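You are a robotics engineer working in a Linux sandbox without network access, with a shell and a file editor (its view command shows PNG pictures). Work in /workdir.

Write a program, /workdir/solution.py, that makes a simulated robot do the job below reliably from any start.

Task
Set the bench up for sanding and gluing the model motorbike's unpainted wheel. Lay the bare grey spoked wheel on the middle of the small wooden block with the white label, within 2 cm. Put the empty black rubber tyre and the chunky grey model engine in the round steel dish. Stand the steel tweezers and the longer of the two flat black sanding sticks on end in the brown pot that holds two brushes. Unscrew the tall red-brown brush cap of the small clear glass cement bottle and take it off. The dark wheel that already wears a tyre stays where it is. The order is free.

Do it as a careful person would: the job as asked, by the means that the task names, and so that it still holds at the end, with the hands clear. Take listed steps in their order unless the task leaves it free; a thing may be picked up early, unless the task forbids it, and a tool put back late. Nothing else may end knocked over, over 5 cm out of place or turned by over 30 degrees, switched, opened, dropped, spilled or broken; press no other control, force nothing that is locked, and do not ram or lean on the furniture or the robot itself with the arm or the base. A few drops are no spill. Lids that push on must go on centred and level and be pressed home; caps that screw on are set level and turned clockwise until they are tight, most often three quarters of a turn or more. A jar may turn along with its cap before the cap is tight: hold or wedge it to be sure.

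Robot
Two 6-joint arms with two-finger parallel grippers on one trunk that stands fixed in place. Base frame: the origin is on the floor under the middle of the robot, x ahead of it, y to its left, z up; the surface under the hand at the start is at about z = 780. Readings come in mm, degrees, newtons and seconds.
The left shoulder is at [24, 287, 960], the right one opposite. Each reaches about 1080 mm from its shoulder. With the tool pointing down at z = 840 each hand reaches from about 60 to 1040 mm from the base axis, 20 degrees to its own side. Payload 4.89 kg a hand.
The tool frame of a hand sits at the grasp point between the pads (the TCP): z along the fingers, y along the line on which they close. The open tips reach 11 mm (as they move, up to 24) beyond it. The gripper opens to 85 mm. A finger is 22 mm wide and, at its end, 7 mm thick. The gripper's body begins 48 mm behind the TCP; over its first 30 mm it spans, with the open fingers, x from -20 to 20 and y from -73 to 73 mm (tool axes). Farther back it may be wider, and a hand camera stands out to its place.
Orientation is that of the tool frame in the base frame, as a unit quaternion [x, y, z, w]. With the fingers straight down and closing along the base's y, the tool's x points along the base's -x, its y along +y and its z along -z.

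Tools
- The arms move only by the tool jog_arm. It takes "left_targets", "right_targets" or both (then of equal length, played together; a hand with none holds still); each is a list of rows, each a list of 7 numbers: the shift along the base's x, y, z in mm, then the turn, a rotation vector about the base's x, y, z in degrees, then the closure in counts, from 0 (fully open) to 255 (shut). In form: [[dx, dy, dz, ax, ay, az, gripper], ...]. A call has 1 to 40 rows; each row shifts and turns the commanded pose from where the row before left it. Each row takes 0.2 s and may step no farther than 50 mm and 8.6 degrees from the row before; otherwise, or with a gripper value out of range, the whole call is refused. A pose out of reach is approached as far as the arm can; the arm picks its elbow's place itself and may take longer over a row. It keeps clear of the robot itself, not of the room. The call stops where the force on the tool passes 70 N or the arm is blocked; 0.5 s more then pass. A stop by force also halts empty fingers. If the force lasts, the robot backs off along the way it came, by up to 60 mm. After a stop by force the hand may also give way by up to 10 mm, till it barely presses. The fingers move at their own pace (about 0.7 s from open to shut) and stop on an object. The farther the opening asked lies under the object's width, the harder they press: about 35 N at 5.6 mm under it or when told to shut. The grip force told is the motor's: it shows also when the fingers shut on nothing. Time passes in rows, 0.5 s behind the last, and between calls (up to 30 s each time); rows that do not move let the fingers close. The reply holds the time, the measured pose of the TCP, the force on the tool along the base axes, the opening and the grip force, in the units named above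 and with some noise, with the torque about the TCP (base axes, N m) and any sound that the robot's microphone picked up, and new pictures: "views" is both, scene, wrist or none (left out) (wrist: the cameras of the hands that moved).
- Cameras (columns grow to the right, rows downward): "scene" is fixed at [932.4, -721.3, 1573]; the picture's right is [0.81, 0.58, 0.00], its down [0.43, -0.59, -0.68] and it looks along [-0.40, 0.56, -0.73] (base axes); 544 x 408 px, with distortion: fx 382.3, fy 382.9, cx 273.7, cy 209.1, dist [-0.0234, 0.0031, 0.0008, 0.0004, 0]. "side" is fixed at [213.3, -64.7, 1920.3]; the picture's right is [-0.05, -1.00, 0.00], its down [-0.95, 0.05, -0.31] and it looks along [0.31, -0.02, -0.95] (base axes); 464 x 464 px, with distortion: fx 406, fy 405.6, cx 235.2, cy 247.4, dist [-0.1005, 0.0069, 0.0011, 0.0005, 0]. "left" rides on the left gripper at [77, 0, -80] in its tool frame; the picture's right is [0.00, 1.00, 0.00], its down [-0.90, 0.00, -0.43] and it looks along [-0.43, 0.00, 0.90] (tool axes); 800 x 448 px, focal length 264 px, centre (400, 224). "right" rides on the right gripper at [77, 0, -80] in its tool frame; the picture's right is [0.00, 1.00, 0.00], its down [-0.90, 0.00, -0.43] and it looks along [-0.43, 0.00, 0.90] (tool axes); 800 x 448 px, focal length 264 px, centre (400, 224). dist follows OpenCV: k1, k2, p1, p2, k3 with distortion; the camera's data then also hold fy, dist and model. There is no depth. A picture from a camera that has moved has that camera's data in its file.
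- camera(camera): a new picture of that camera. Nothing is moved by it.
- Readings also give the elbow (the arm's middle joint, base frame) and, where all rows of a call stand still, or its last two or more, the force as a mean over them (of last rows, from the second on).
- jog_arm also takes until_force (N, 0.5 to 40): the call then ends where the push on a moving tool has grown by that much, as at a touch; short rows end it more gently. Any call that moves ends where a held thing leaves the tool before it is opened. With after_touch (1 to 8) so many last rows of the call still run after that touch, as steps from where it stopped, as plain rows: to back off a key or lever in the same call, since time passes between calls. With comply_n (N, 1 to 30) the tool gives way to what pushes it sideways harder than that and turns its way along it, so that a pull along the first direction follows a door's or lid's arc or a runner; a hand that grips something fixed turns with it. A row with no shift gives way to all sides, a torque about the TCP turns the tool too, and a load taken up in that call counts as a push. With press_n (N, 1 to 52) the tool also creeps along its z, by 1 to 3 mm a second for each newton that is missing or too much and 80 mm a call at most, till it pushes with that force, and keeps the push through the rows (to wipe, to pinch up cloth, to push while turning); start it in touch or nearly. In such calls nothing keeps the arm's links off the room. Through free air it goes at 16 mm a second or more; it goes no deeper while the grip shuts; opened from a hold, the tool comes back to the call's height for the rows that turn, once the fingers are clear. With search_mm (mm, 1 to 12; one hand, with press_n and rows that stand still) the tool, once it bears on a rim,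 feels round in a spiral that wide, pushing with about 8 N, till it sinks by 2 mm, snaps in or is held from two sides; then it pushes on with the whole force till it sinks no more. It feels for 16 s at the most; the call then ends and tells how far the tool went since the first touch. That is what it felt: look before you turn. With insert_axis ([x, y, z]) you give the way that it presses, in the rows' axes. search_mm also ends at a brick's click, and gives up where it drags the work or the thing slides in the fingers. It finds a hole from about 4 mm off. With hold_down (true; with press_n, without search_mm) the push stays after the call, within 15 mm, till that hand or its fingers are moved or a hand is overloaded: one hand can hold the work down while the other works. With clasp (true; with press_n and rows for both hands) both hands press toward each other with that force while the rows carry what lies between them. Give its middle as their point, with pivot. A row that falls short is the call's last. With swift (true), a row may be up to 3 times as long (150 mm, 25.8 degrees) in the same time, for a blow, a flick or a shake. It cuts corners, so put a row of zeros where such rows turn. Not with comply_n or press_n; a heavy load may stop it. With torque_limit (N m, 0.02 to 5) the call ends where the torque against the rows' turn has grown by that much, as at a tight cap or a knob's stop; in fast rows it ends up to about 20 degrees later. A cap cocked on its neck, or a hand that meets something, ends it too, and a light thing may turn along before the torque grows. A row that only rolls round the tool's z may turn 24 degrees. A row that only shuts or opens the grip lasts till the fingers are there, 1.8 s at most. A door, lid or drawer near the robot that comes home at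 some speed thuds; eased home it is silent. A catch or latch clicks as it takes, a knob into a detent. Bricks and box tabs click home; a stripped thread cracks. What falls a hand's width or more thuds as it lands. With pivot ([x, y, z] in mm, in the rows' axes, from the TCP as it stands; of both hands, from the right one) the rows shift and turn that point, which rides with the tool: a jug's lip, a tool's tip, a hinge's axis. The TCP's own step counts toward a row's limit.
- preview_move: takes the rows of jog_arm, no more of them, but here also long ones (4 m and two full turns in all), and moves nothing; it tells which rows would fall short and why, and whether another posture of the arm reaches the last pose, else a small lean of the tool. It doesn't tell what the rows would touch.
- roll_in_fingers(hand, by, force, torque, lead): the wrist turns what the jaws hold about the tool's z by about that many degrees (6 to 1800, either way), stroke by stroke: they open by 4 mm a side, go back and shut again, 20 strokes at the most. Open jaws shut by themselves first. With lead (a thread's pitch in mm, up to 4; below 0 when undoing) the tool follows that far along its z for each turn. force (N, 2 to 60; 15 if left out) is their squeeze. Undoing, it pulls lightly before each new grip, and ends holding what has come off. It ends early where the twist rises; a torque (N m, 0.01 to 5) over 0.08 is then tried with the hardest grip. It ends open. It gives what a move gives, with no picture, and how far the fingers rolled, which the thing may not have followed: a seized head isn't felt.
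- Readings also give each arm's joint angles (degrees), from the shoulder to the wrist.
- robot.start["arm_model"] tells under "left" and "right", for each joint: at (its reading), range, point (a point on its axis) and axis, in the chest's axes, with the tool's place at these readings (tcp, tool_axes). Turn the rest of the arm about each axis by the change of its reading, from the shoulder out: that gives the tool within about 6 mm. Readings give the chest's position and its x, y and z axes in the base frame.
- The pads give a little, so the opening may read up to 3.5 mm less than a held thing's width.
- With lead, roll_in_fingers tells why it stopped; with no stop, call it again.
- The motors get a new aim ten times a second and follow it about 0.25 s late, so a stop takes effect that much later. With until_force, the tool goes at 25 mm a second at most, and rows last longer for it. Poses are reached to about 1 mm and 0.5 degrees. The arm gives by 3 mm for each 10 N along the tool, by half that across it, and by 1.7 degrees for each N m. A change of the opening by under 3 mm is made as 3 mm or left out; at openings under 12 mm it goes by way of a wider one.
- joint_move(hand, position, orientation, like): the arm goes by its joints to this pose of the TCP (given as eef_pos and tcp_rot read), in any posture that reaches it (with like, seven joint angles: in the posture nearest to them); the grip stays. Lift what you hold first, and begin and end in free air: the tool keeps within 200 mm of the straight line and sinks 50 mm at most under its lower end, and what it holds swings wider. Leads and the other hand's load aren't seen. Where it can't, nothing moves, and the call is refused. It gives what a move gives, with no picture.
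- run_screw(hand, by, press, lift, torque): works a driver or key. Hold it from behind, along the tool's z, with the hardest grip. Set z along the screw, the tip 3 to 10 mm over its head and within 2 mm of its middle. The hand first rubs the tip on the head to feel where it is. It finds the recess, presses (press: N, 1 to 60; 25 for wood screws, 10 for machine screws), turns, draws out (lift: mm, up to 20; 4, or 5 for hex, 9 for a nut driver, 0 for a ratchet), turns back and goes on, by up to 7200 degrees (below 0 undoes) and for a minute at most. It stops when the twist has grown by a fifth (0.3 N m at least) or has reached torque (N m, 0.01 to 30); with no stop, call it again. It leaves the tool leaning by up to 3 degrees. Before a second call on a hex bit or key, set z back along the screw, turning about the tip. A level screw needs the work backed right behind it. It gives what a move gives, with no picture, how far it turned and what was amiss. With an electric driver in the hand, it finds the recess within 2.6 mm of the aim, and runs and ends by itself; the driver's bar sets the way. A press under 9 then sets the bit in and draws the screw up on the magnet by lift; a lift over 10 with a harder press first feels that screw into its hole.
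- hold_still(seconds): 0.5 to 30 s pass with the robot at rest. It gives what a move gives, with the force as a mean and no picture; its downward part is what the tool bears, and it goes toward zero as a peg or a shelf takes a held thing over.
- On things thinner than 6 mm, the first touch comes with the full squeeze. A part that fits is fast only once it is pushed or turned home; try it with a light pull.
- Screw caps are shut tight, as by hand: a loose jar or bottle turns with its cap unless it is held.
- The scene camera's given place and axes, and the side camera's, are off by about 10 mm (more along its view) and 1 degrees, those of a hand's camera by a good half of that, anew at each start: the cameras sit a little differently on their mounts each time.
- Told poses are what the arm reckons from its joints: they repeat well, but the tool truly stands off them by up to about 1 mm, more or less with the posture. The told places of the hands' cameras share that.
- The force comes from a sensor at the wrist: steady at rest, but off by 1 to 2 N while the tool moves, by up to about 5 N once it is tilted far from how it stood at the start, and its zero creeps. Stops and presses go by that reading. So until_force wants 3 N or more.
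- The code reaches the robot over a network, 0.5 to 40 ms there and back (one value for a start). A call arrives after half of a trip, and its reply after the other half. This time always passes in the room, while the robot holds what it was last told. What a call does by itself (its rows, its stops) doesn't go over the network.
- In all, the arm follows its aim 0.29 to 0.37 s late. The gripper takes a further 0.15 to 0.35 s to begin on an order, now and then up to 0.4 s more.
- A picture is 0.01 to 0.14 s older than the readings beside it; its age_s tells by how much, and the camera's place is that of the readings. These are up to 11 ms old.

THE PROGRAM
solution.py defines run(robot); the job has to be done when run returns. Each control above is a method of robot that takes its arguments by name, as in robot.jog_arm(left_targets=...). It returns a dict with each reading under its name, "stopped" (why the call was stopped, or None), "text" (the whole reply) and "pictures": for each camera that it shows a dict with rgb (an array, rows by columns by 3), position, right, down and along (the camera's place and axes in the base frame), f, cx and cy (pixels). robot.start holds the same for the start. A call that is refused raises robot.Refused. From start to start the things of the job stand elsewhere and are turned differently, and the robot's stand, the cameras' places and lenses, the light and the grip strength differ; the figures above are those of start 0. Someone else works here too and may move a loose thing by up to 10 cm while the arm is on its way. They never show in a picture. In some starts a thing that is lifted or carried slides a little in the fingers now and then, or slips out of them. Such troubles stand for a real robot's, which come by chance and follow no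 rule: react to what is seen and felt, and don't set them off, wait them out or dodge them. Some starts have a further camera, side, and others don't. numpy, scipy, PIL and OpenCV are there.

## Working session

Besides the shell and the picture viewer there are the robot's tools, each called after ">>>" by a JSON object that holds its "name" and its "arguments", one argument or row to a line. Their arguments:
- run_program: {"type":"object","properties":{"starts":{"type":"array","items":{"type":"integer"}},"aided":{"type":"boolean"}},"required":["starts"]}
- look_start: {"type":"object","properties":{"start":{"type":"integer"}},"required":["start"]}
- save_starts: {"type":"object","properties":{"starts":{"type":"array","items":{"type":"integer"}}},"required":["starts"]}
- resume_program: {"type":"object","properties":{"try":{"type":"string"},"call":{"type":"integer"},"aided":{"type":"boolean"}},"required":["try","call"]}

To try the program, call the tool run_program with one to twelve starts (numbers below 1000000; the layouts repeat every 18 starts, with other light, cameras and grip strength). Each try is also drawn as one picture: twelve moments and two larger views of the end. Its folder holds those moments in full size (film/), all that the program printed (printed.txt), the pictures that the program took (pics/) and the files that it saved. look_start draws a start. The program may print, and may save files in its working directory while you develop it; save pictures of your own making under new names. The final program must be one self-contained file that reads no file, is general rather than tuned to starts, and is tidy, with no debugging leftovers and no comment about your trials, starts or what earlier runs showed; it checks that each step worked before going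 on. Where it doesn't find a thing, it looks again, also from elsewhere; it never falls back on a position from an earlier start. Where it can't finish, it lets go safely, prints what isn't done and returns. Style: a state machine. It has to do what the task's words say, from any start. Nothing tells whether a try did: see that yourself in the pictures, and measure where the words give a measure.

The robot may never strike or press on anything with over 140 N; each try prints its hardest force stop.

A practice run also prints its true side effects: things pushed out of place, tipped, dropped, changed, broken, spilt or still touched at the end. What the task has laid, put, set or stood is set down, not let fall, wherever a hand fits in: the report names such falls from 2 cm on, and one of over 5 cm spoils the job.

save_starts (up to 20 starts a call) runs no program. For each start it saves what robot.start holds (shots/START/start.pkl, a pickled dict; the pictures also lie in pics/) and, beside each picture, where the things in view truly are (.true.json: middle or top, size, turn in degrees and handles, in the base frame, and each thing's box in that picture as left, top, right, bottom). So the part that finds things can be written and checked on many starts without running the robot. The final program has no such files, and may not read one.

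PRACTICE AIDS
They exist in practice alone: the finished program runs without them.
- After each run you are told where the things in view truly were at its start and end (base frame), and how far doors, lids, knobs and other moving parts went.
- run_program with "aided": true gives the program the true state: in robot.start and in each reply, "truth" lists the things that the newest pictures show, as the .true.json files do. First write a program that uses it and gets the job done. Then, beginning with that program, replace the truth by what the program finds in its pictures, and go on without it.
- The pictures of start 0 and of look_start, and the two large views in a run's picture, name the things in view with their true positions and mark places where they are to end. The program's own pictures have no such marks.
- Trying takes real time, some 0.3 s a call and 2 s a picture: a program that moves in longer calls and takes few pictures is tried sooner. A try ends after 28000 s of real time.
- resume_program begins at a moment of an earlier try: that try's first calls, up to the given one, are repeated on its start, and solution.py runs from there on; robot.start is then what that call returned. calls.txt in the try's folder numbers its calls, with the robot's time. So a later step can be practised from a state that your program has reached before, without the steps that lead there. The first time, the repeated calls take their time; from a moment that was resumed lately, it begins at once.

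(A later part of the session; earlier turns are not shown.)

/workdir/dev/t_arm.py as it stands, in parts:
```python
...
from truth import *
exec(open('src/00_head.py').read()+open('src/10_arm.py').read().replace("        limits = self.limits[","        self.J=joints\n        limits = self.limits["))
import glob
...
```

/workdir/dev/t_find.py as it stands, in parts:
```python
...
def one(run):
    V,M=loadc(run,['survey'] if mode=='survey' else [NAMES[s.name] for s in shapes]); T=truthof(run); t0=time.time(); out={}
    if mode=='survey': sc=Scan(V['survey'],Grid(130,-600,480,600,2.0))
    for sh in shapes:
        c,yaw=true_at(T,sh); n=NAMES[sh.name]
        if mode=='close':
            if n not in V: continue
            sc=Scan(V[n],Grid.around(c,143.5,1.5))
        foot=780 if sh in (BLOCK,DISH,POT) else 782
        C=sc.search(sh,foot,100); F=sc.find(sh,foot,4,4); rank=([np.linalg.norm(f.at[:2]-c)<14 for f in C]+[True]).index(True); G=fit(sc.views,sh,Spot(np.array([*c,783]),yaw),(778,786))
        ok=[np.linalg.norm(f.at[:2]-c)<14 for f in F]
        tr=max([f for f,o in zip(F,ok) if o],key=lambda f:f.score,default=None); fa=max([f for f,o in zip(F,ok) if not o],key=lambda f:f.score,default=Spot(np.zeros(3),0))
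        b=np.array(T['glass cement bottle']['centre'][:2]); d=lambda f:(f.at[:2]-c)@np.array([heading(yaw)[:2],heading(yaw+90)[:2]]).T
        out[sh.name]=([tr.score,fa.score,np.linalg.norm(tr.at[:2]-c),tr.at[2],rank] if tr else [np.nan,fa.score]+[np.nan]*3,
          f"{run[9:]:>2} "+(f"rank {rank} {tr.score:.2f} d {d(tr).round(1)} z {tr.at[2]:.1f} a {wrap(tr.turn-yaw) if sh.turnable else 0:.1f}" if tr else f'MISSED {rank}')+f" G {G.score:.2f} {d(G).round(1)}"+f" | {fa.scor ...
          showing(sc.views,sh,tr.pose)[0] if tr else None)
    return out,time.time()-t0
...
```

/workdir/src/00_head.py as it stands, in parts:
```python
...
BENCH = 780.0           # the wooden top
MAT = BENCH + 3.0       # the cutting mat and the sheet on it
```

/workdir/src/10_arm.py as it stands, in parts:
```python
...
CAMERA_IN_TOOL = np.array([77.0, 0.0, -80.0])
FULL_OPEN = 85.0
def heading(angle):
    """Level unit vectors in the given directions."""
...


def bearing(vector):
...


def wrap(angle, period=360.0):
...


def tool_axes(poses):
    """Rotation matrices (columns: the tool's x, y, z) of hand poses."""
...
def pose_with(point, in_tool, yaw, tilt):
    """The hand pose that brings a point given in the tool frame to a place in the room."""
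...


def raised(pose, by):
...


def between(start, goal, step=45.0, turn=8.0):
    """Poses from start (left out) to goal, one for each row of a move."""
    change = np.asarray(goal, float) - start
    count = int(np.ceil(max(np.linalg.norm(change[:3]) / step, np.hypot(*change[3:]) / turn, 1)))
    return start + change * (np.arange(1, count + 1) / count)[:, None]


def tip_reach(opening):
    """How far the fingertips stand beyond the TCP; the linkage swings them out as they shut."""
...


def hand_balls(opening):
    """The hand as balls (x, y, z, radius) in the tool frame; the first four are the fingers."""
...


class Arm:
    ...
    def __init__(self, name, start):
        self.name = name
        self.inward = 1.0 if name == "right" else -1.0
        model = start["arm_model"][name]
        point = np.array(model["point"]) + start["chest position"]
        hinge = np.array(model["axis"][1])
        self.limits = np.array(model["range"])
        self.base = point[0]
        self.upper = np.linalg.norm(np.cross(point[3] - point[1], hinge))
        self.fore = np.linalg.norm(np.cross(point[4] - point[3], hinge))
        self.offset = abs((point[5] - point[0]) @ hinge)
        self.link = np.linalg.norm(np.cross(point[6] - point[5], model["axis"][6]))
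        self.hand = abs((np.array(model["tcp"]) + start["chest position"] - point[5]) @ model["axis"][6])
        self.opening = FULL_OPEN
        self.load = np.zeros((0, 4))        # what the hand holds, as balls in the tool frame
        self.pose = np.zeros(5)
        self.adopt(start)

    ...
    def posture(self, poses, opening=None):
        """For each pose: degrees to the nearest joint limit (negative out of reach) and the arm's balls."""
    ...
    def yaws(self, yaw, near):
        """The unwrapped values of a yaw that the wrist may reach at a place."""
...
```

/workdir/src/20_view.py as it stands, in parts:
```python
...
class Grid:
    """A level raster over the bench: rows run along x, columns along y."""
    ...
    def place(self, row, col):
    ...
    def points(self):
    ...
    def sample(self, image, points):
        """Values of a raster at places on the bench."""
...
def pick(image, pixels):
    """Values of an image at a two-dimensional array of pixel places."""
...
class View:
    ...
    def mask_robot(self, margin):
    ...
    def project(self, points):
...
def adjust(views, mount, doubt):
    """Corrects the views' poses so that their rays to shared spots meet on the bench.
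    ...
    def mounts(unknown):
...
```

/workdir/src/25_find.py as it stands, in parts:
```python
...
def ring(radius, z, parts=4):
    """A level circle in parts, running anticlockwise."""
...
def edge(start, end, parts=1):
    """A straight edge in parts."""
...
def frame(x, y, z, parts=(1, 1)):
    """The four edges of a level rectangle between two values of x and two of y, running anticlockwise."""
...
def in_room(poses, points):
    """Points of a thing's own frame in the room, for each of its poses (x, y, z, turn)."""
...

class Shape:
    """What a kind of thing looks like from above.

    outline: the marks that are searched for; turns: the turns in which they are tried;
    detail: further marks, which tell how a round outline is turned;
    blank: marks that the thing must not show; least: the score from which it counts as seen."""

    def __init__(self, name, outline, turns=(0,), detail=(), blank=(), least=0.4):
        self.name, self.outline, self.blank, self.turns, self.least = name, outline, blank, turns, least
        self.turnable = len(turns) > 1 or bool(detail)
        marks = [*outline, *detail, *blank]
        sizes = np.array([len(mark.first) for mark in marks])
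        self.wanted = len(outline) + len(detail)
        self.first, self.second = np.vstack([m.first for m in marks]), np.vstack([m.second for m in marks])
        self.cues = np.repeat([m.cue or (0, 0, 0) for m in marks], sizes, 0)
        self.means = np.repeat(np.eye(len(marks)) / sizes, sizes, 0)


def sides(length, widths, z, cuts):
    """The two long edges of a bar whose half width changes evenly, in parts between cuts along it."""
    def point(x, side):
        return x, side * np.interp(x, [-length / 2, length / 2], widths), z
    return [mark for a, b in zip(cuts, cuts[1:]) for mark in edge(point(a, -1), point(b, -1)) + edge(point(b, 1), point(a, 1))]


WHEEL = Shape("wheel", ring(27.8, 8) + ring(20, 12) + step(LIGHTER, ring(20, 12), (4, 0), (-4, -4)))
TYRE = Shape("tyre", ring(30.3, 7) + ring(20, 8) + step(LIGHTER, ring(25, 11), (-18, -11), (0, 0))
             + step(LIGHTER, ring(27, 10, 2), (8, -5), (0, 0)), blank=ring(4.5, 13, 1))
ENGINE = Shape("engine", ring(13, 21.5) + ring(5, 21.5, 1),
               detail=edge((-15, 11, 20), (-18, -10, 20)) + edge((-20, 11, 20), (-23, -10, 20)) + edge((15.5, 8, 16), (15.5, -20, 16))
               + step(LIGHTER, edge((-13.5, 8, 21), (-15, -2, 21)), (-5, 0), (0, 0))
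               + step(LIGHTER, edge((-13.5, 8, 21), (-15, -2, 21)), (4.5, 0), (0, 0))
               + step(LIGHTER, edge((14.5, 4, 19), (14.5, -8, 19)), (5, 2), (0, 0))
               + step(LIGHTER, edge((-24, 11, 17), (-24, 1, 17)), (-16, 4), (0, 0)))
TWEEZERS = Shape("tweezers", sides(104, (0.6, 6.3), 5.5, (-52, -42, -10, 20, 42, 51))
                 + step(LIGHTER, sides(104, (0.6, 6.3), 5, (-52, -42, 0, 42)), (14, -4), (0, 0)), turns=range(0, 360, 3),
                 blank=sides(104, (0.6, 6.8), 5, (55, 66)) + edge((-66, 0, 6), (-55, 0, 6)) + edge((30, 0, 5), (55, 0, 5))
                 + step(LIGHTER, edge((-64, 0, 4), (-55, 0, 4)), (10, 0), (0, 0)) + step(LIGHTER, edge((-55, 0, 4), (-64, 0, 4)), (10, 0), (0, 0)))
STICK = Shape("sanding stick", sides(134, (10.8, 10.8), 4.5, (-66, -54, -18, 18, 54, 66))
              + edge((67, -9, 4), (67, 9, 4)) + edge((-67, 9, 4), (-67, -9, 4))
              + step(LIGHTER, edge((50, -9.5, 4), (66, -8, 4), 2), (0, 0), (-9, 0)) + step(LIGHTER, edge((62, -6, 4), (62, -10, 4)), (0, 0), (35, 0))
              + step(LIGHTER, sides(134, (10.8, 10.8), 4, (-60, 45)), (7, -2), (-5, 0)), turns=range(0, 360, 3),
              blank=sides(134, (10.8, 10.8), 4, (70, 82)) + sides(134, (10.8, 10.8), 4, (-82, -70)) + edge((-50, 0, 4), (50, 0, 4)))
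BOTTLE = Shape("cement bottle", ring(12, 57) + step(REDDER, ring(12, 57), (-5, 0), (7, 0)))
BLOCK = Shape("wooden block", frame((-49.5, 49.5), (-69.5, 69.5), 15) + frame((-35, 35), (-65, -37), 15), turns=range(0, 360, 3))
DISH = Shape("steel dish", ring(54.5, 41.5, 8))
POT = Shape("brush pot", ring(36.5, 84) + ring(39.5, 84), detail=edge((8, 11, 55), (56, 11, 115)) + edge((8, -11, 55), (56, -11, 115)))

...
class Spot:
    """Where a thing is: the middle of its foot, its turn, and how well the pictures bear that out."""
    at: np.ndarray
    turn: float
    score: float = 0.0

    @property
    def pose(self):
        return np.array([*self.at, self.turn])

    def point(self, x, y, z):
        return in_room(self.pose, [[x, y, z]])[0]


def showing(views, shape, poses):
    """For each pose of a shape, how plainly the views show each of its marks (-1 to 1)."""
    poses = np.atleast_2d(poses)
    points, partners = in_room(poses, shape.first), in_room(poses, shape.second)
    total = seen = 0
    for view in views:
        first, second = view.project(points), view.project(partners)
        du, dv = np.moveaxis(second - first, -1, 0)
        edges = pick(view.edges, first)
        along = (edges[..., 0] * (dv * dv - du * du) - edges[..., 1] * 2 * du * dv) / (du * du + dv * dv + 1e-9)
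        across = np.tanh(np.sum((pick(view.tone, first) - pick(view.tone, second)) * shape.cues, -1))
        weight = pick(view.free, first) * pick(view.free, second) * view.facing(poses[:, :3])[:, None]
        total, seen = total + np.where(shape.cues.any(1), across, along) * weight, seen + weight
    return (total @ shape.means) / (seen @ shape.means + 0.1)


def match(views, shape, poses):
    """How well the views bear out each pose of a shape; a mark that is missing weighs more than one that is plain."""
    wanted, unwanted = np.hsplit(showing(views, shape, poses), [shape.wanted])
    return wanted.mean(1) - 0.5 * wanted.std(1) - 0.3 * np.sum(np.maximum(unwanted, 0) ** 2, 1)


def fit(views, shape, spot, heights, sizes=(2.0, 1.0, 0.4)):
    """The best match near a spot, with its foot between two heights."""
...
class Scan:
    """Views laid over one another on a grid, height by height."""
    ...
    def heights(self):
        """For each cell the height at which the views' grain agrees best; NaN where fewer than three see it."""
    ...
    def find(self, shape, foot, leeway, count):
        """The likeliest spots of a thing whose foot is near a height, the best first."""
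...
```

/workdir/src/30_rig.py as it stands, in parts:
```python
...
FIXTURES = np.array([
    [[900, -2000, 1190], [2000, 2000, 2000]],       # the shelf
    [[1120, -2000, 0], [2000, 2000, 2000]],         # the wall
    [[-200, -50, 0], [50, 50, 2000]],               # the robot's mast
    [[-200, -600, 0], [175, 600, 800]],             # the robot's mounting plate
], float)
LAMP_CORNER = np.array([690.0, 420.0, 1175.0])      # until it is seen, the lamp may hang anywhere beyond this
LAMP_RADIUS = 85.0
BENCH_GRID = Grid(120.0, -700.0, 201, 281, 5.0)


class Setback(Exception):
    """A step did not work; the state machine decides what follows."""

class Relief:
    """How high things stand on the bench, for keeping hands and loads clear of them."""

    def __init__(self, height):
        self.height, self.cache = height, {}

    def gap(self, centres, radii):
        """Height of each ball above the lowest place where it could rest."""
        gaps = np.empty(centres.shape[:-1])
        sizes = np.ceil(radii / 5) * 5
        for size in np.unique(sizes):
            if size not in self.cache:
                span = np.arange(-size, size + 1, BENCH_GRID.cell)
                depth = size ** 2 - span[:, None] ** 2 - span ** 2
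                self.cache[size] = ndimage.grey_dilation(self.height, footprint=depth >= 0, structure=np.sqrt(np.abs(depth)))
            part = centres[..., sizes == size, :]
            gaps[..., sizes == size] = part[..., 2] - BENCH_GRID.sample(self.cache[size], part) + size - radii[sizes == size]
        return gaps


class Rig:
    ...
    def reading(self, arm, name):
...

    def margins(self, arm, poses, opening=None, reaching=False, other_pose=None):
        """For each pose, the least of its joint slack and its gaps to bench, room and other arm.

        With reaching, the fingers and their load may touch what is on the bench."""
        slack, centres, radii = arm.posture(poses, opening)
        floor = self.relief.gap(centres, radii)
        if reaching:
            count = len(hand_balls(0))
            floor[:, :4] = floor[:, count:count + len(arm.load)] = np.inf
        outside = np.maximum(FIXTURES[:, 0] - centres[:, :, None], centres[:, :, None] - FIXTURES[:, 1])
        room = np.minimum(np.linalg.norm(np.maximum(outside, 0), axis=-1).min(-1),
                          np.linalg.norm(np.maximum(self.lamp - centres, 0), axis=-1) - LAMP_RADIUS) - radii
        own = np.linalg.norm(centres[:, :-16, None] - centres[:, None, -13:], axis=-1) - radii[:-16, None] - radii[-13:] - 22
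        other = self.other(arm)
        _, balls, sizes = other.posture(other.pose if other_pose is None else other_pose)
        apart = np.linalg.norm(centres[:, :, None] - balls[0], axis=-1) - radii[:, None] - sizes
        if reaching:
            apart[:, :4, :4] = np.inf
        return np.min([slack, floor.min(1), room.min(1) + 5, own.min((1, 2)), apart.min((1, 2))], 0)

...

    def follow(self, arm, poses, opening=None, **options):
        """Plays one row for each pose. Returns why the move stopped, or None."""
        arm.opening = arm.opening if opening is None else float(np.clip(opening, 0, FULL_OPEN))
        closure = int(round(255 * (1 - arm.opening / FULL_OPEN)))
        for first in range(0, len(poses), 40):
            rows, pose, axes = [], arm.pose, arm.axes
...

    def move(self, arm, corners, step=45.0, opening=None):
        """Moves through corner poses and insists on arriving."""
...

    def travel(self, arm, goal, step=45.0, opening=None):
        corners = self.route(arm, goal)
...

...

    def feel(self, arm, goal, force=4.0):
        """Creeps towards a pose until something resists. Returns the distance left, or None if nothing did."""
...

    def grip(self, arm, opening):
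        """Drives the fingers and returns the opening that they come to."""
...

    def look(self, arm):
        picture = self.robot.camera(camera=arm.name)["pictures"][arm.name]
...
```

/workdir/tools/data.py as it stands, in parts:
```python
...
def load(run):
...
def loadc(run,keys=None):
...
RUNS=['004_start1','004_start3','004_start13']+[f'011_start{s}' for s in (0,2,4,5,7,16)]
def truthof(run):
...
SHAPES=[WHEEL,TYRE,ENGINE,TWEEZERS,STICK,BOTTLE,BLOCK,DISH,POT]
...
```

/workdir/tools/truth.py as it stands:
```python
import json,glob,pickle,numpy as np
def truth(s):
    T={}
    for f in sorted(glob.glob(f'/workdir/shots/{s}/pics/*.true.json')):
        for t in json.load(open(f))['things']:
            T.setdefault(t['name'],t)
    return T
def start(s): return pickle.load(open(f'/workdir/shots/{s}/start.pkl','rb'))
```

```bash
cd /workdir && python - <<'E'
s=open('src/30_rig.py').read()
a=s.index('    def margins(self'); b=s.index('    def follow(self')
s=s[:a]+'''    def gaps(self, arm, poses, opening=None, other_pose=None):
        """Three margins for each pose: of the arm to its joint limits, the room, itself and the other arm;
        of the hand to the things on the bench; and of the fingers and their load to these."""
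        slack, centres, radii = arm.posture(poses, opening)
        outside = np.maximum(FIXTURES[:, 0] - centres[:, :, None], centres[:, :, None] - FIXTURES[:, 1])
        room = np.minimum(np.linalg.norm(np.maximum(outside, 0), axis=-1).min(-1),
                          np.linalg.norm(np.maximum(self.lamp - centres, 0), axis=-1) - LAMP_RADIUS) - radii
        own = np.linalg.norm(centres[:, :-16, None] - centres[:, None, -13:], axis=-1) - radii[:-16, None] - radii[-13:] - 22
        other = self.other(arm)
        _, balls, sizes = other.posture(other.pose if other_pose is None else other_pose)
        apart = np.linalg.norm(centres[:, :, None] - balls[0], axis=-1) - radii[:, None] - sizes
        apart[:, :4, :4] = np.inf
        floor = self.relief.gap(centres, radii)
        tips = np.r_[:4, len(hand_balls(0)) + np.arange(len(arm.load))]
        return np.array([np.min([slack, room.min(1) + 5, own.min((1, 2)), apart.min((1, 2))], 0),
                         np.delete(floor, tips, 1).min(1), floor[:, tips].min(1)])

    def route(self, arm, goal):
        """The lowest clear way (up, across, down) to a pose, as a list of corner poses."""
        at_start, at_goal = self.gaps(arm, [arm.pose, goal])[0]
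        detours = [None] + [(x, y * arm.inward) for x, y in ((560, -150), (480, 50), (620, -350))]
        for detour, level in itertools.product(detours if at_goal > 0 else [], (0, 10, 20, 35, 50, 75, 110, 150, 200, 260)):
            level += min(arm.pose[2], goal[2])
            corners = [raised(end, max(level - end[2], 0)) for end in (arm.pose, goal)] + [np.array(goal, float)]
            if detour:
                middle = (corners[0] + corners[1]) / 2
                corners.insert(1, np.array([*detour, middle[2], middle[3], 0.0]))
            legs = [between(a, b, 15, 6) for a, b in zip([arm.pose] + corners, corners)]
            gaps = self.gaps(arm, np.vstack(legs))
            across = gaps[1:, len(legs[0]) - 1:-len(legs[-1])]
            if gaps[0].min() >= min(CLEAR, at_start - 1, at_goal - 1) and across.min() >= CLEAR:
                return corners
        raise Setback(f"there is no clear way for the {arm.name} hand")

    def above(self, arm, pose, least=0.0):
        """The lowest pose over the given one at which the hand and its load are clear of the bench."""
        poses = np.array([raised(pose, by) for by in np.arange(least, 200, 5)])
        return poses[np.argmax(self.gaps(arm, poses)[1:].min(0) >= CLEAR)]

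'''+s[b:]
a=s.index('    def travel(self'); b=s.index('    def feel(self')
s=s[:a]+'''    def travel(self, arm, goal, opening=None):
        self.move(arm, self.route(arm, goal), 30.0 if len(arm.load) else 45.0, opening)

    def park(self, arm):
        """Takes a hand out to its own side, clear of the work."""
        if np.abs(arm.pose - arm.rest).max() > 5:
            self.travel(arm, arm.rest)

'''+s[b:]
s=s.replace('''LAMP_RADIUS = 85.0
''','''LAMP_RADIUS = 85.0
CLEAR = 6.0             # the margin that is kept on the way
''')
s=s.replace('''    def look(self, arm):''','''    def squeeze(self, arm, width):
        """Shuts the fingers bit by bit till they press lightly, and returns the opening that they come to."""
        for opening in np.arange(width + 4, max(width - 12, -3), -3.2):
            held = self.grip(arm, opening)
            if self.reading(arm, "grip_force") > 10:
                break
        return held

    def look(self, arm):''')
open('src/30_rig.py','w').write(s)
s=open('src/10_arm.py').read()
s=s.replace('''        self.opening = FULL_OPEN
''','''        self.rest = np.array([330.0, -690.0 * self.inward, 1060.0, -20.0 * self.inward, 0.0])
        self.opening = FULL_OPEN
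''').replace("        self.pose = np.zeros(5)\n","")
s=s.replace('''def between(start''','''def drawn_back(pose, by):
    """A pose moved back along its fingers."""
    return pose - np.r_[by * tool_axes(pose)[:, 2], 0, 0]


def between(start''')
open('src/10_arm.py','w').write(s)

s=open('src/25_find.py').read()
a=s.index('class Shape:'); b=s.index('def sides(')
s=s[:a]+'''class Shape:
    """What a kind of thing looks like from above, and the room it takes.

    body: upright cylinders (x, y, radius, height) that hold it;
    outline: the marks that are searched for; turns: the turns in which they are tried;
    detail: further marks, which tell how a round outline is turned;
    blank: marks that the thing must not show; least: the score from which it counts as seen."""

    def __init__(self, name, body, outline, turns=(0,), detail=(), blank=(), least=0.45):
        self.name, self.outline, self.blank, self.turns, self.least = name, outline, blank, turns, least
        self.body = np.array(body, float)
        self.height = self.body[0, 3]
        self.turnable = len(turns) > 1 or bool(detail)
        marks = [*outline, *detail, *blank]
        sizes = np.array([len(mark.first) for mark in marks])
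        self.wanted = len(outline) + len(detail)
        self.first, self.second = np.vstack([m.first for m in marks]), np.vstack([m.second for m in marks])
        self.cues = np.repeat([m.cue or (0, 0, 0) for m in marks], sizes, 0)
        self.means = np.repeat(np.eye(len(marks)) / sizes, sizes, 0)


'''+s[b:]
s=s.replace('Shape("wheel", ','Shape("wheel", [(0, 0, 28, 15)],\n              ').replace('(4, 0), (-4, -4)))','(4, 0), (-4, -4)), least=0.48)')
s=s.replace('Shape("tyre", ','Shape("tyre", [(0, 0, 31, 13)],\n             ').replace('blank=ring(4.5, 13, 1))','blank=ring(4.5, 13, 1), least=0.5)')
s=s.replace('Shape("engine", ','Shape("engine", [(2, -2, 19, 26), (-19, 3, 15, 24)], ')
s=s.replace('Shape("tweezers", ','Shape("tweezers", [(x, 0, 8, 8) for x in range(-48, 49, 12)],\n                 ').replace('(-64, 0, 4)), (10, 0), (0, 0)))','(-64, 0, 4)), (10, 0), (0, 0)),\n                 least=0.5)')
s=s.replace('Shape("sanding stick", ','Shape("sanding stick", [(x, 0, 12, 4) for x in range(-56, 57, 14)],\n              ').replace('edge((-50, 0, 4), (50, 0, 4)))','edge((-50, 0, 4), (50, 0, 4)),\n              least=0.37)')
s=s.replace('Shape("cement bottle", ','Shape("cement bottle", [(0, 0, 21, 59)], ')
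s=s.replace('Shape("wooden block", ','Shape("wooden block", [(x, y, 33, 17) for x in (-24, 24) for y in (-44, 0, 44)],\n              ').replace('15), turns=range(0, 360, 3))','15), turns=range(0, 360, 3), least=0.5)')
s=s.replace('Shape("steel dish", ','Shape("steel dish", [(0, 0, 56, 42)], ').replace('41.5, 8))','41.5, 8), least=0.4)')
s=s.replace('Shape("brush pot", ','Shape("brush pot", [(0, 0, 41, 86), (35, 0, 22, 108), (56, 0, 20, 129)], ').replace(', detail=edge((8, 11, 55), (56, 11, 115)) + edge((8, -11, 55), (56, -11, 115)))',',\n            detail=edge((8, 11, 55), (56, 11, 115)) + edge((8, -11, 55), (56, -11, 115)), least=0.35)\nSHAPES = (WHEEL, TYRE, ENGINE, TWEEZERS, STICK, BOTTLE, BLOCK, DISH, POT)')
s=s.replace('''    score: float = 0.0
''','''    score: float = 0.0
    close: bool = False         # whether it has just been looked at closely
''')
s=s.replace('''        return in_room(self.pose, [[x, y, z]])[0]
''','''        return in_room(self.pose, [[x, y, z]])[0]

    def distance(self, place):
        return float(np.linalg.norm(self.at[:2] - place[:2]))
''')
s=s.replace('''    """For each pose of a shape, how plainly the views show each of its marks (-1 to 1)."""''','''    """For each pose of a shape and each of its marks: how plainly the views show it (-1 to 1), and how much they see of it."""''')
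s=s.replace("    return (total @ shape.means) / (seen @ shape.means + 0.1)\n","    return (total @ shape.means) / (seen @ shape.means + 0.1), seen @ shape.means\n")
s=s.replace("np.hsplit(showing(views, shape, poses), [shape.wanted])","np.hsplit(showing(views, shape, poses)[0], [shape.wanted])")
open('src/25_find.py','w').write(s)
s=open('dev/t_find.py').read()
s=s.replace("showing(sc.views,sh,tr.pose)[0]","showing(sc.views,sh,tr.pose)[0][0]")
open('dev/t_find.py','w').write(s)
E
cat > src/40_bench.py <<'E'


# ---------------------------------------------------------------------------- knowing the bench

# Poses of the left hand from which the bench is surveyed; the right hand mirrors them.
SURVEY = np.array([(470, 350, 1020, 20, -20), (340, 170, 1020, -20, -15), (480, 60, 1020, -40, 0), (560, 180, 1000, 50, 0),
                   (640, 120, 1000, -60, -20), (730, 110, 990, 35, -5), (770, 20, 980, -15, 10)], float)
LAMP_SURVEY = np.array([(600, 250, 1070, 35, 60), (480, 380, 1080, 25, 60), (560, 400, 1070, 10, 60)], float)
SURVEY_GRID = Grid(200.0, -600.0, 450, 600, 2.0)
UNSEEN = BENCH + 60     # how high things are taken to stand where no picture tells


def find_lamp(views):
    """The middle of the lamp's lit opening: the brightest patch that all views agree on, or None."""
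    places = np.moveaxis(np.mgrid[560:1100:8, 300:950:8, 1080:1300:8], 0, -1).astype(float)
    glow = []
    for view in views:
        light = view.rgb.mean(2)
        stand_out = (cv2.GaussianBlur(light, (0, 0), 10) - cv2.GaussianBlur(light, (0, 0), 35)) * view.free
        glow.append(pick(stand_out, view.project(places).reshape(len(places), -1, 2)).reshape(places.shape[:-1]))
    glow = np.min(glow, 0)
    return places[glow > 0.85 * glow.max()].mean(0) if glow.max() > 25 else None


class Bench:
    """Where the things are, and the looking that finds it out."""

    def __init__(self, rig):
        self.rig = rig
        self.heights = np.full((BENCH_GRID.rows, BENCH_GRID.cols), UNSEEN)
        self.leads = {shape: [] for shape in SHAPES}    # places where a thing may be
        self.spots = {}                                 # where each thing was last seen
        self.potted = False                             # whether tools stick out of the pot

    def cells(self, shape, spot, extra):
        """For each cylinder of a thing's body: the cells under it, and its top."""
        return [(np.linalg.norm(BENCH_GRID.points() - spot.point(x, y, 0)[:2], axis=-1) < radius + extra, spot.at[2] + top)
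                for x, y, radius, top in shape.body]

    def shape_relief(self, without=None):
        """Gives the rig the measured heights with the known things on them, less one that is to be taken."""
        height = self.heights.copy()
        if without:
            for cells, _ in self.cells(without, self.spots[without], 7):
                height[cells] = np.minimum(height[cells], self.spots[without].at[2])
        for shape, spot in self.spots.items():
            for cells, top in self.cells(shape, spot, 1) if shape is not without else []:
                height[cells] = np.maximum(height[cells], top)
        if self.potted:
            pot = self.spots[POT]
            height[np.linalg.norm(BENCH_GRID.points() - pot.at[:2], axis=-1) < 70] = pot.at[2] + 143
        self.rig.relief = Relief(height)

    def remove(self, shape):
        """Forgets a thing's place once it has been lifted from there."""
        self.shape_relief(shape)
        for cells, _ in self.cells(shape, self.spots.pop(shape), 7):
            self.heights[cells] = self.rig.relief.height[cells]
        self.leads[shape] = [lead for lead in self.leads[shape] if not lead.close]

    def measure(self, scan):
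        measured = scan.heights()
        top = ndimage.maximum_filter(np.nan_to_num(measured), 2)
        seen = np.pad(ndimage.binary_erosion(~np.isnan(measured), iterations=3)[1:-1, 1:-1], 1)
        known = scan.grid.sample(seen.astype(float), BENCH_GRID.points()) > 0.99
        self.heights[known] = scan.grid.sample(top, BENCH_GRID.points())[known]

    def survey(self, shapes, aside=0.0):
        """Looks over the whole bench with both hands, and notes where the given things may be."""
        rig, views = self.rig, []
        for arm in (rig.left, rig.right):
            rig.park(rig.other(arm))
            own = []
            for pose in (SURVEY + [0, aside, 0, aside, 0]) * [1, -arm.inward, 1, -arm.inward, 1]:
                if rig.gaps(arm, pose).min() > 0:
                    rig.travel(arm, pose, FULL_OPEN)
                    own.append(rig.look(arm))
            mount = adjust(own, np.zeros(6), (1, 6))
            if mount is not None:
                rig.mounts.setdefault(arm.name, mount)
                for view in own:
                    view.mask_robot(13)
            views += own
            if arm is rig.left and rig.lamp is LAMP_CORNER:
                self.spot_lamp()
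        scan = Scan(views, SURVEY_GRID)
        self.measure(scan)
        for shape in shapes:
            self.leads[shape] = scan.find(shape, MAT - 1, 4, 4)
            if self.leads[shape]:
                self.spots[shape] = self.leads[shape][0]
        self.shape_relief()

    def spot_lamp(self):
        rig, views = self.rig, []
        for pose in LAMP_SURVEY:
            rig.travel(rig.left, pose)
            views.append(rig.look(rig.left))
        lamp = find_lamp(views)
        rig.lamp = LAMP_CORNER if lamp is None else lamp

    def viewpoints(self, arm, point):
        """Four poses around a point from which a hand sees it well, or None."""
        outward = bearing(point[:2] - arm.base[:2])
        options = itertools.product((190, 230, 280), (0, -15, 15, -30), range(-150, 151, 30))
        for height, tilt, turn in sorted(options, key=lambda o: o[0] / 2 + abs(o[1]) + abs(o[2]) / 5):
            yaw, back = outward + turn, height * np.tan(np.radians(tilt + 13))
            eyes = [point + [0, 0, height] - heading(yaw) * (back + a) + heading(yaw + 90) * b for a, b in ((50, 0), (0, 70), (-50, 0), (0, -70))]
            poses = np.array([pose_with(eye, CAMERA_IN_TOOL, yaw, tilt) for eye in eyes])
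            if self.rig.gaps(arm, poses, other_pose=self.rig.other(arm).rest).min() > CLEAR + 2:
                return poses
        return None

    def inspect(self, arm, point):
        """Looks closely at a point from four sides, with the given hand if it can. Returns the scan, or None."""
        rig = self.rig
        for arm in [arm] if len(arm.load) else [arm, rig.other(arm)]:
            poses = self.viewpoints(arm, point)
            if poses is not None:
                rig.park(rig.other(arm))
                views = []
                for pose in poses:
                    rig.travel(arm, pose)
                    views.append(rig.look(arm))
                scan = Scan(views, Grid.around(point, 161.5, 1.5))
                self.measure(scan)
                return scan
        return None

    def suspect(self, shape, place):
        """Notes that a thing was near a place, but may have been moved or have rolled away from it."""
        around = [Spot(np.array([*place[:2], MAT]) + 130 * heading(angle), 0.0, shape.least) for angle in range(0, 360, 90)]
        others = [lead for lead in self.leads[shape] if not lead.close and lead.distance(place) > 140]
        self.leads[shape] = [Spot(np.array([*place[:2], MAT]), 0.0, 1.0), *around, *others]

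    def locate(self, arm, shape):
        """Follows up the leads of a thing until one that has been seen closely beats all others."""
        leads = self.leads[shape]
        for _ in range(9):
            leads.sort(key=lambda lead: -lead.score - (0 if lead.close else 0.06))
            if not leads or leads[0].score < shape.least - (0 if leads[0].close else 0.15):
                leads[:] = [lead for lead in leads if not lead.close and lead.score >= shape.least - 0.15]
                if not leads:
                    break
            lead = leads[0]
            if lead.close:
                self.spots[shape] = lead
                self.shape_relief()
                return lead
            leads.pop(0)
            scan = self.inspect(arm, lead.point(0, 0, shape.height * 0.8))
            if scan:
                self.note(scan, shape, lead.at)
        raise Lost(shape)

    def note(self, scan, shape, centre):
        """Takes what a close look shows of a thing in place of the leads near it."""
        found = scan.find(shape, MAT - 1, 4, 3)
        for spot in found:
            spot.close = spot.distance(centre) < 60
        kept = [lead for lead in self.leads[shape] if lead.distance(centre) > 90 or lead.close]
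        self.leads[shape][:] = kept + [spot for spot in found if spot.score > shape.least - 0.1]

    def still_there(self, arm, shape, hover):
        """Takes a hand to where it sees a thing from near a hover pose, and tells whether the thing has stayed put."""
        rig, spot = self.rig, self.spots[shape]
        point, (_, _, _, yaw, tilt) = spot.point(0, 0, shape.height), hover
        height = max((hover[:3] + tool_axes(hover) @ CAMERA_IN_TOOL - point)[2], 115)
        eye = point + height * ([0, 0, 1] - heading(yaw) * np.tan(np.radians(np.clip(tilt + 22, -33, 25))))
        sight = rig.above(arm, pose_with(eye, CAMERA_IN_TOOL, yaw, tilt))
        rig.travel(arm, sight if rig.gaps(arm, sight)[0] > 2 else hover)
        view = rig.look(arm)
        seen = fit([view], shape, Spot(spot.at, spot.turn), (spot.at[2], spot.at[2]), (0.5, 0.4))
        plain, visible = (values[0, :shape.wanted] for values in showing([view], shape, seen.pose))
        share = visible / (visible + 0.1)
        return seen.distance(spot.at) < 5 and plain.sum() / (share.sum() + 0.5) > shape.least - 0.05
E
cat > src/50_cargo.py <<'E'


# ---------------------------------------------------------------------------- ways to take and to set down

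DISH_FLOOR, POT_FLOOR = 14.0, 9.0       # heights over their feet


def pad_point(width, tilt, depth):
    """The middle of that part of a pad which lies within a depth of its lowest point: in the tool frame, and its height."""
    x, z = np.meshgrid(np.linspace(-11, 11, 45), tip_reach(width) - np.linspace(0, 37, 75))
    height = -x * np.sin(np.radians(tilt)) - z * np.cos(np.radians(tilt))
    height -= height.min()
    low = height <= depth
    return np.array([x[low].mean(), 0.0, z[low].mean()]), height[low].mean()


@dataclass
class Grasp:
    """A way to hold a thing: the hand's pose, and how the thing then lies in the tool frame."""
    arm: Arm
    pose: np.ndarray
    spot: Spot

    def in_tool(self, x, y, z):
        return tool_axes(self.pose).T @ (self.spot.point(x, y, z) - self.pose[:3])


class Cargo:
    """A thing that has to go into or onto another."""
    shape = goal = None
    width = leeway = 0.0    # the opening that holds it, and by how much that may differ
    gape = release = 0.0    # the opening on the way to it, and by how much the fingers open to let go
    tips = depth = 0.0      # how far the fingertips stay above the ground, and how far the pads reach up the thing
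    tilts = (0, 15, -15, 28)
    early = 9.0             # how far above its seat it may come to rest

    def holds(self, spot):
        """Places between the pads (x, y in the thing's frame), each with a yaw of the hand."""
        raise NotImplementedError

    def seats(self, grasp, goal, taken):
        """Hand poses that set the thing down, each with its side of the goal (a bearing) and a merit."""
        raise NotImplementedError

    def grasps(self, arm, spot):
        for tilt in self.tilts:
            contact, height = pad_point(self.width, tilt, self.depth)
            for (x, y), yaw in self.holds(spot):
                point = spot.point(x, y, self.tips + height)
                for unwrapped in arm.yaws(yaw, point):
                    yield Grasp(arm, pose_with(point, contact, unwrapped, tilt), spot)

    def balls(self, grasp):
        """The held thing as balls in the tool frame that reach no lower than its foot."""
        radii = np.minimum(self.shape.body[:, 2], 24)
        return np.array([[*grasp.in_tool(x, y, min(radius, top * 0.9)), radius] for (x, y, _, top), radius in zip(self.shape.body, radii)])


class Wheel(Cargo):
    shape, goal = WHEEL, BLOCK
    width, leeway, gape, release, tips, depth = 56, 3.5, 69, 9, 2, 11

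    def holds(self, spot):
        return [((0, 0), yaw) for yaw in range(0, 360, 15)]

    def seats(self, grasp, goal, taken):
        return [(pose_with(goal.point(0, 0, 16), grasp.in_tool(0, 0, 0), yaw, grasp.pose[4]), yaw, 0) for yaw in range(0, 360, 20)]


class Engine(Cargo):
    """Held across its crankcase, and laid to one side of the dish's floor."""
    shape, goal = ENGINE, DISH
    width, leeway, gape, release, tips, depth = 28, 4.5, 46, 9, 8, 13

    def holds(self, spot):
        return [((0, 0), spot.turn + turn) for turn in (0, 180)]

    def seats(self, grasp, goal, taken):
        return [(pose_with(goal.point(0, 0, DISH_FLOOR) + 14 * heading(side), grasp.in_tool(-6, 0, 0), side + turn, grasp.pose[4]), side, 0)
                for side in range(0, 360, 20) for turn in (-90, 90)]


class Tyre(Cargo):
    """Held by its wall, and leant on the engine from the other side of the dish."""
    shape, goal = TYRE, DISH
    width, leeway, gape, release, tips, depth = 8.5, 4.5, 26, 9, 1, 11
    early = 30.0

    def holds(self, spot):
        return [(25.3 * heading(side - spot.turn)[:2], side + turn) for side in range(0, 360, 20) for turn in (-90, 90)]

    def seats(self, grasp, goal, taken):
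        wall = bearing(-tool_axes(grasp.pose) @ grasp.in_tool(0, 0, 6))
        turn = 90 * np.sign(wrap(grasp.pose[3] - wall))
        sides = [(taken[0] + 180 + off, -abs(off) / 5) for off in (0, -20, 20, -40, 40)] if taken else [(side, 0) for side in range(0, 360, 20)]
        return [(pose_with(goal.point(0, 0, DISH_FLOOR) + heading(side), grasp.in_tool(0, 0, 0), side + turn, grasp.pose[4]), side, merit)
                for side, merit in sides]


class LongTool(Cargo):
    """Held near one end by a slanting hand, turned upright, and stood beside the brushes, leaning a little outwards."""
    goal = POT
    length = inset = 0.0
    ends = {}               # the ends by which it may be held (the sign of x)
    tips, release = 0.7, 10
    tilts = (-30, -20, -40, 30)
    early = 18.0

    def holds(self, spot):
        return [((end * (self.length / 2 - self.inset), 0), spot.turn + turn) for end in self.ends for turn in (0, 180)]

    def seats(self, grasp, goal, taken):
        foot = max((grasp.in_tool(end * self.length / 2, 0, 2) for end in (-1, 1)), key=np.linalg.norm)
        along = np.sign(tool_axes(grasp.pose) @ foot @ heading(grasp.pose[3]))
        if along * grasp.pose[4] < 0:
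            return []
        seats = []
        for side, off, turn in itertools.product(goal.turn + np.array([-90, 90]), (0, -25, 25), (0, 180)):
            tilt = grasp.pose[4] - along * 90 + (10 if turn else -10)
            crowded = any(abs(wrap(side - other)) < 60 for other in taken)
            seats.append((pose_with(goal.point(0, 0, POT_FLOOR) + 18 * heading(side + off), foot, side + off + turn, tilt),
                          side + off, -abs(off) / 8 - 12 * crowded))
        return seats


class Tweezers(LongTool):
    shape, ends = TWEEZERS, (-1,)
    length, inset, width, leeway, gape, depth = 105, 14, 3.5, 2.4, 17, 6


class Stick(LongTool):
    shape, ends = STICK, (-1, 1)
    length, inset, width, leeway, gape, depth = 135, 20, 21.5, 3, 33, 3.5


def ease(rig, arm, poses, opening, weights, other_pose=None):
    """How comfortable each pose is; minus infinity where the arm can't take it."""
    free, hand, tips = rig.gaps(arm, poses, opening, rig.other(arm).rest if other_pose is None else other_pose)
    turned = np.abs(np.asarray(poses)[:, 3] - [bearing(pose[:2] - arm.base[:2]) for pose in poses])
    merit = np.minimum(free, 25) / 3 + weights[0] * np.minimum(hand, 5) + weights[1] * np.minimum(tips, 0) - turned / 40
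    return np.where(free > 3, merit, -np.inf)


def choose_seat(rig, cargo, grasp, goal, taken, refused=()):
    """The best way to set a held thing down, as (merit, hand pose, side), or None."""
    arm = grasp.arm
    seats = [(np.r_[pose[:3], yaw, pose[4]], side, merit) for pose, side, merit in cargo.seats(grasp, goal, taken)
             for yaw in arm.yaws(pose[3], pose)]
    if not seats:
        return None
    poses = np.array([pose for pose, _, _ in seats])
    merits = np.minimum(ease(rig, arm, poses, cargo.width, (0.4, 0)), ease(rig, arm, raised(poses, cargo.goal.height + 25), cargo.width, (0, 0)) + 3)
    merits += [merit - 10 * sum(abs(wrap(side - other)) < 15 for other in refused) for _, side, merit in seats]
    merits -= np.abs(poses[:, 3] - grasp.pose[3]) / 60
    best = np.argmax(merits)
    return (merits[best], *seats[best][:2]) if np.isfinite(merits[best]) else None


def choose_grasp(rig, cargo, spot, goal, taken, failed):
    """The best grasp from which the thing can be set down as well."""
    best, best_merit = None, -np.inf
    for arm in (rig.left, rig.right):
        grasps = list(cargo.grasps(arm, spot))
        poses = np.array([grasp.pose for grasp in grasps])
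        merits = np.minimum(ease(rig, arm, poses, cargo.gape, (1, 1.5)), ease(rig, arm, raised(poses, 50), cargo.gape, (0, 0)) + 5)
        merits -= np.abs(poses[:, 4] - cargo.tilts[0]) / 3
        for pose in failed:
            merits -= 15 * ((np.abs(wrap(poses[:, 3] - pose[3], 180)) < 25) & (np.linalg.norm(poses[:, :2] - pose[:2], axis=1) < 15))
        for k in np.argsort(-merits):
            if merits[k] + 10 < best_merit or not np.isfinite(merits[k]):
                break
            seat = choose_seat(rig, cargo, grasps[k], goal, taken)
            if seat and merits[k] + seat[0] > best_merit:
                best, best_merit = grasps[k], merits[k] + seat[0]
    if best is None:
        raise Setback(f"no hand can take the {cargo.shape.name} to the {cargo.goal.name}")
    return best
E
python - <<'E'
s=open('/workdir/src/30_rig.py').read()
s=s.replace('''class Relief:''','''class Lost(Setback):
    """A thing is nowhere near where it was expected."""

    def __init__(self, shape):
        super().__init__(f"the {shape.name} is not to be seen")
        self.shape = shape


class Relief:''')
open('/workdir/src/30_rig.py','w').write(s)
E
cat > dev/t_lamp.py <<'E'
import sys; sys.path.insert(0,'tools')
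from data import *
import json
views=[]
for f in sorted(glob.glob('runs/011_start0/pics/*left.json'))[:1]: print(json.load(open(f)).keys())
for run in RUNS:
    V,M=loadc(run,['lamp']); T=truthof(run)
    if 'lamp' in V: 
        t0=time.time(); l=find_lamp(V['lamp']); print(run,len(V['lamp']),None if l is None else (l-[*T['glass cement bottle']['centre'][:2],0]).round(),time.time()-t0)
E
python dev/t_lamp.py
```

```text
dict_keys(['position', 'right', 'down', 'along', 'f', 'cx', 'cy', 'age_s'])
011_start2 1 [  46.  669. 1179.] 0.2233133316040039
011_start4 1 [  96.  694. 1195.] 0.17827391624450684
011_start5 1 [  98.  672. 1200.] 0.10009884834289551
011_start7 1 [ 147.  672. 1226.] 0.09550762176513672
011_start16 1 [ 146.  751. 1226.] 0.11113786697387695
```

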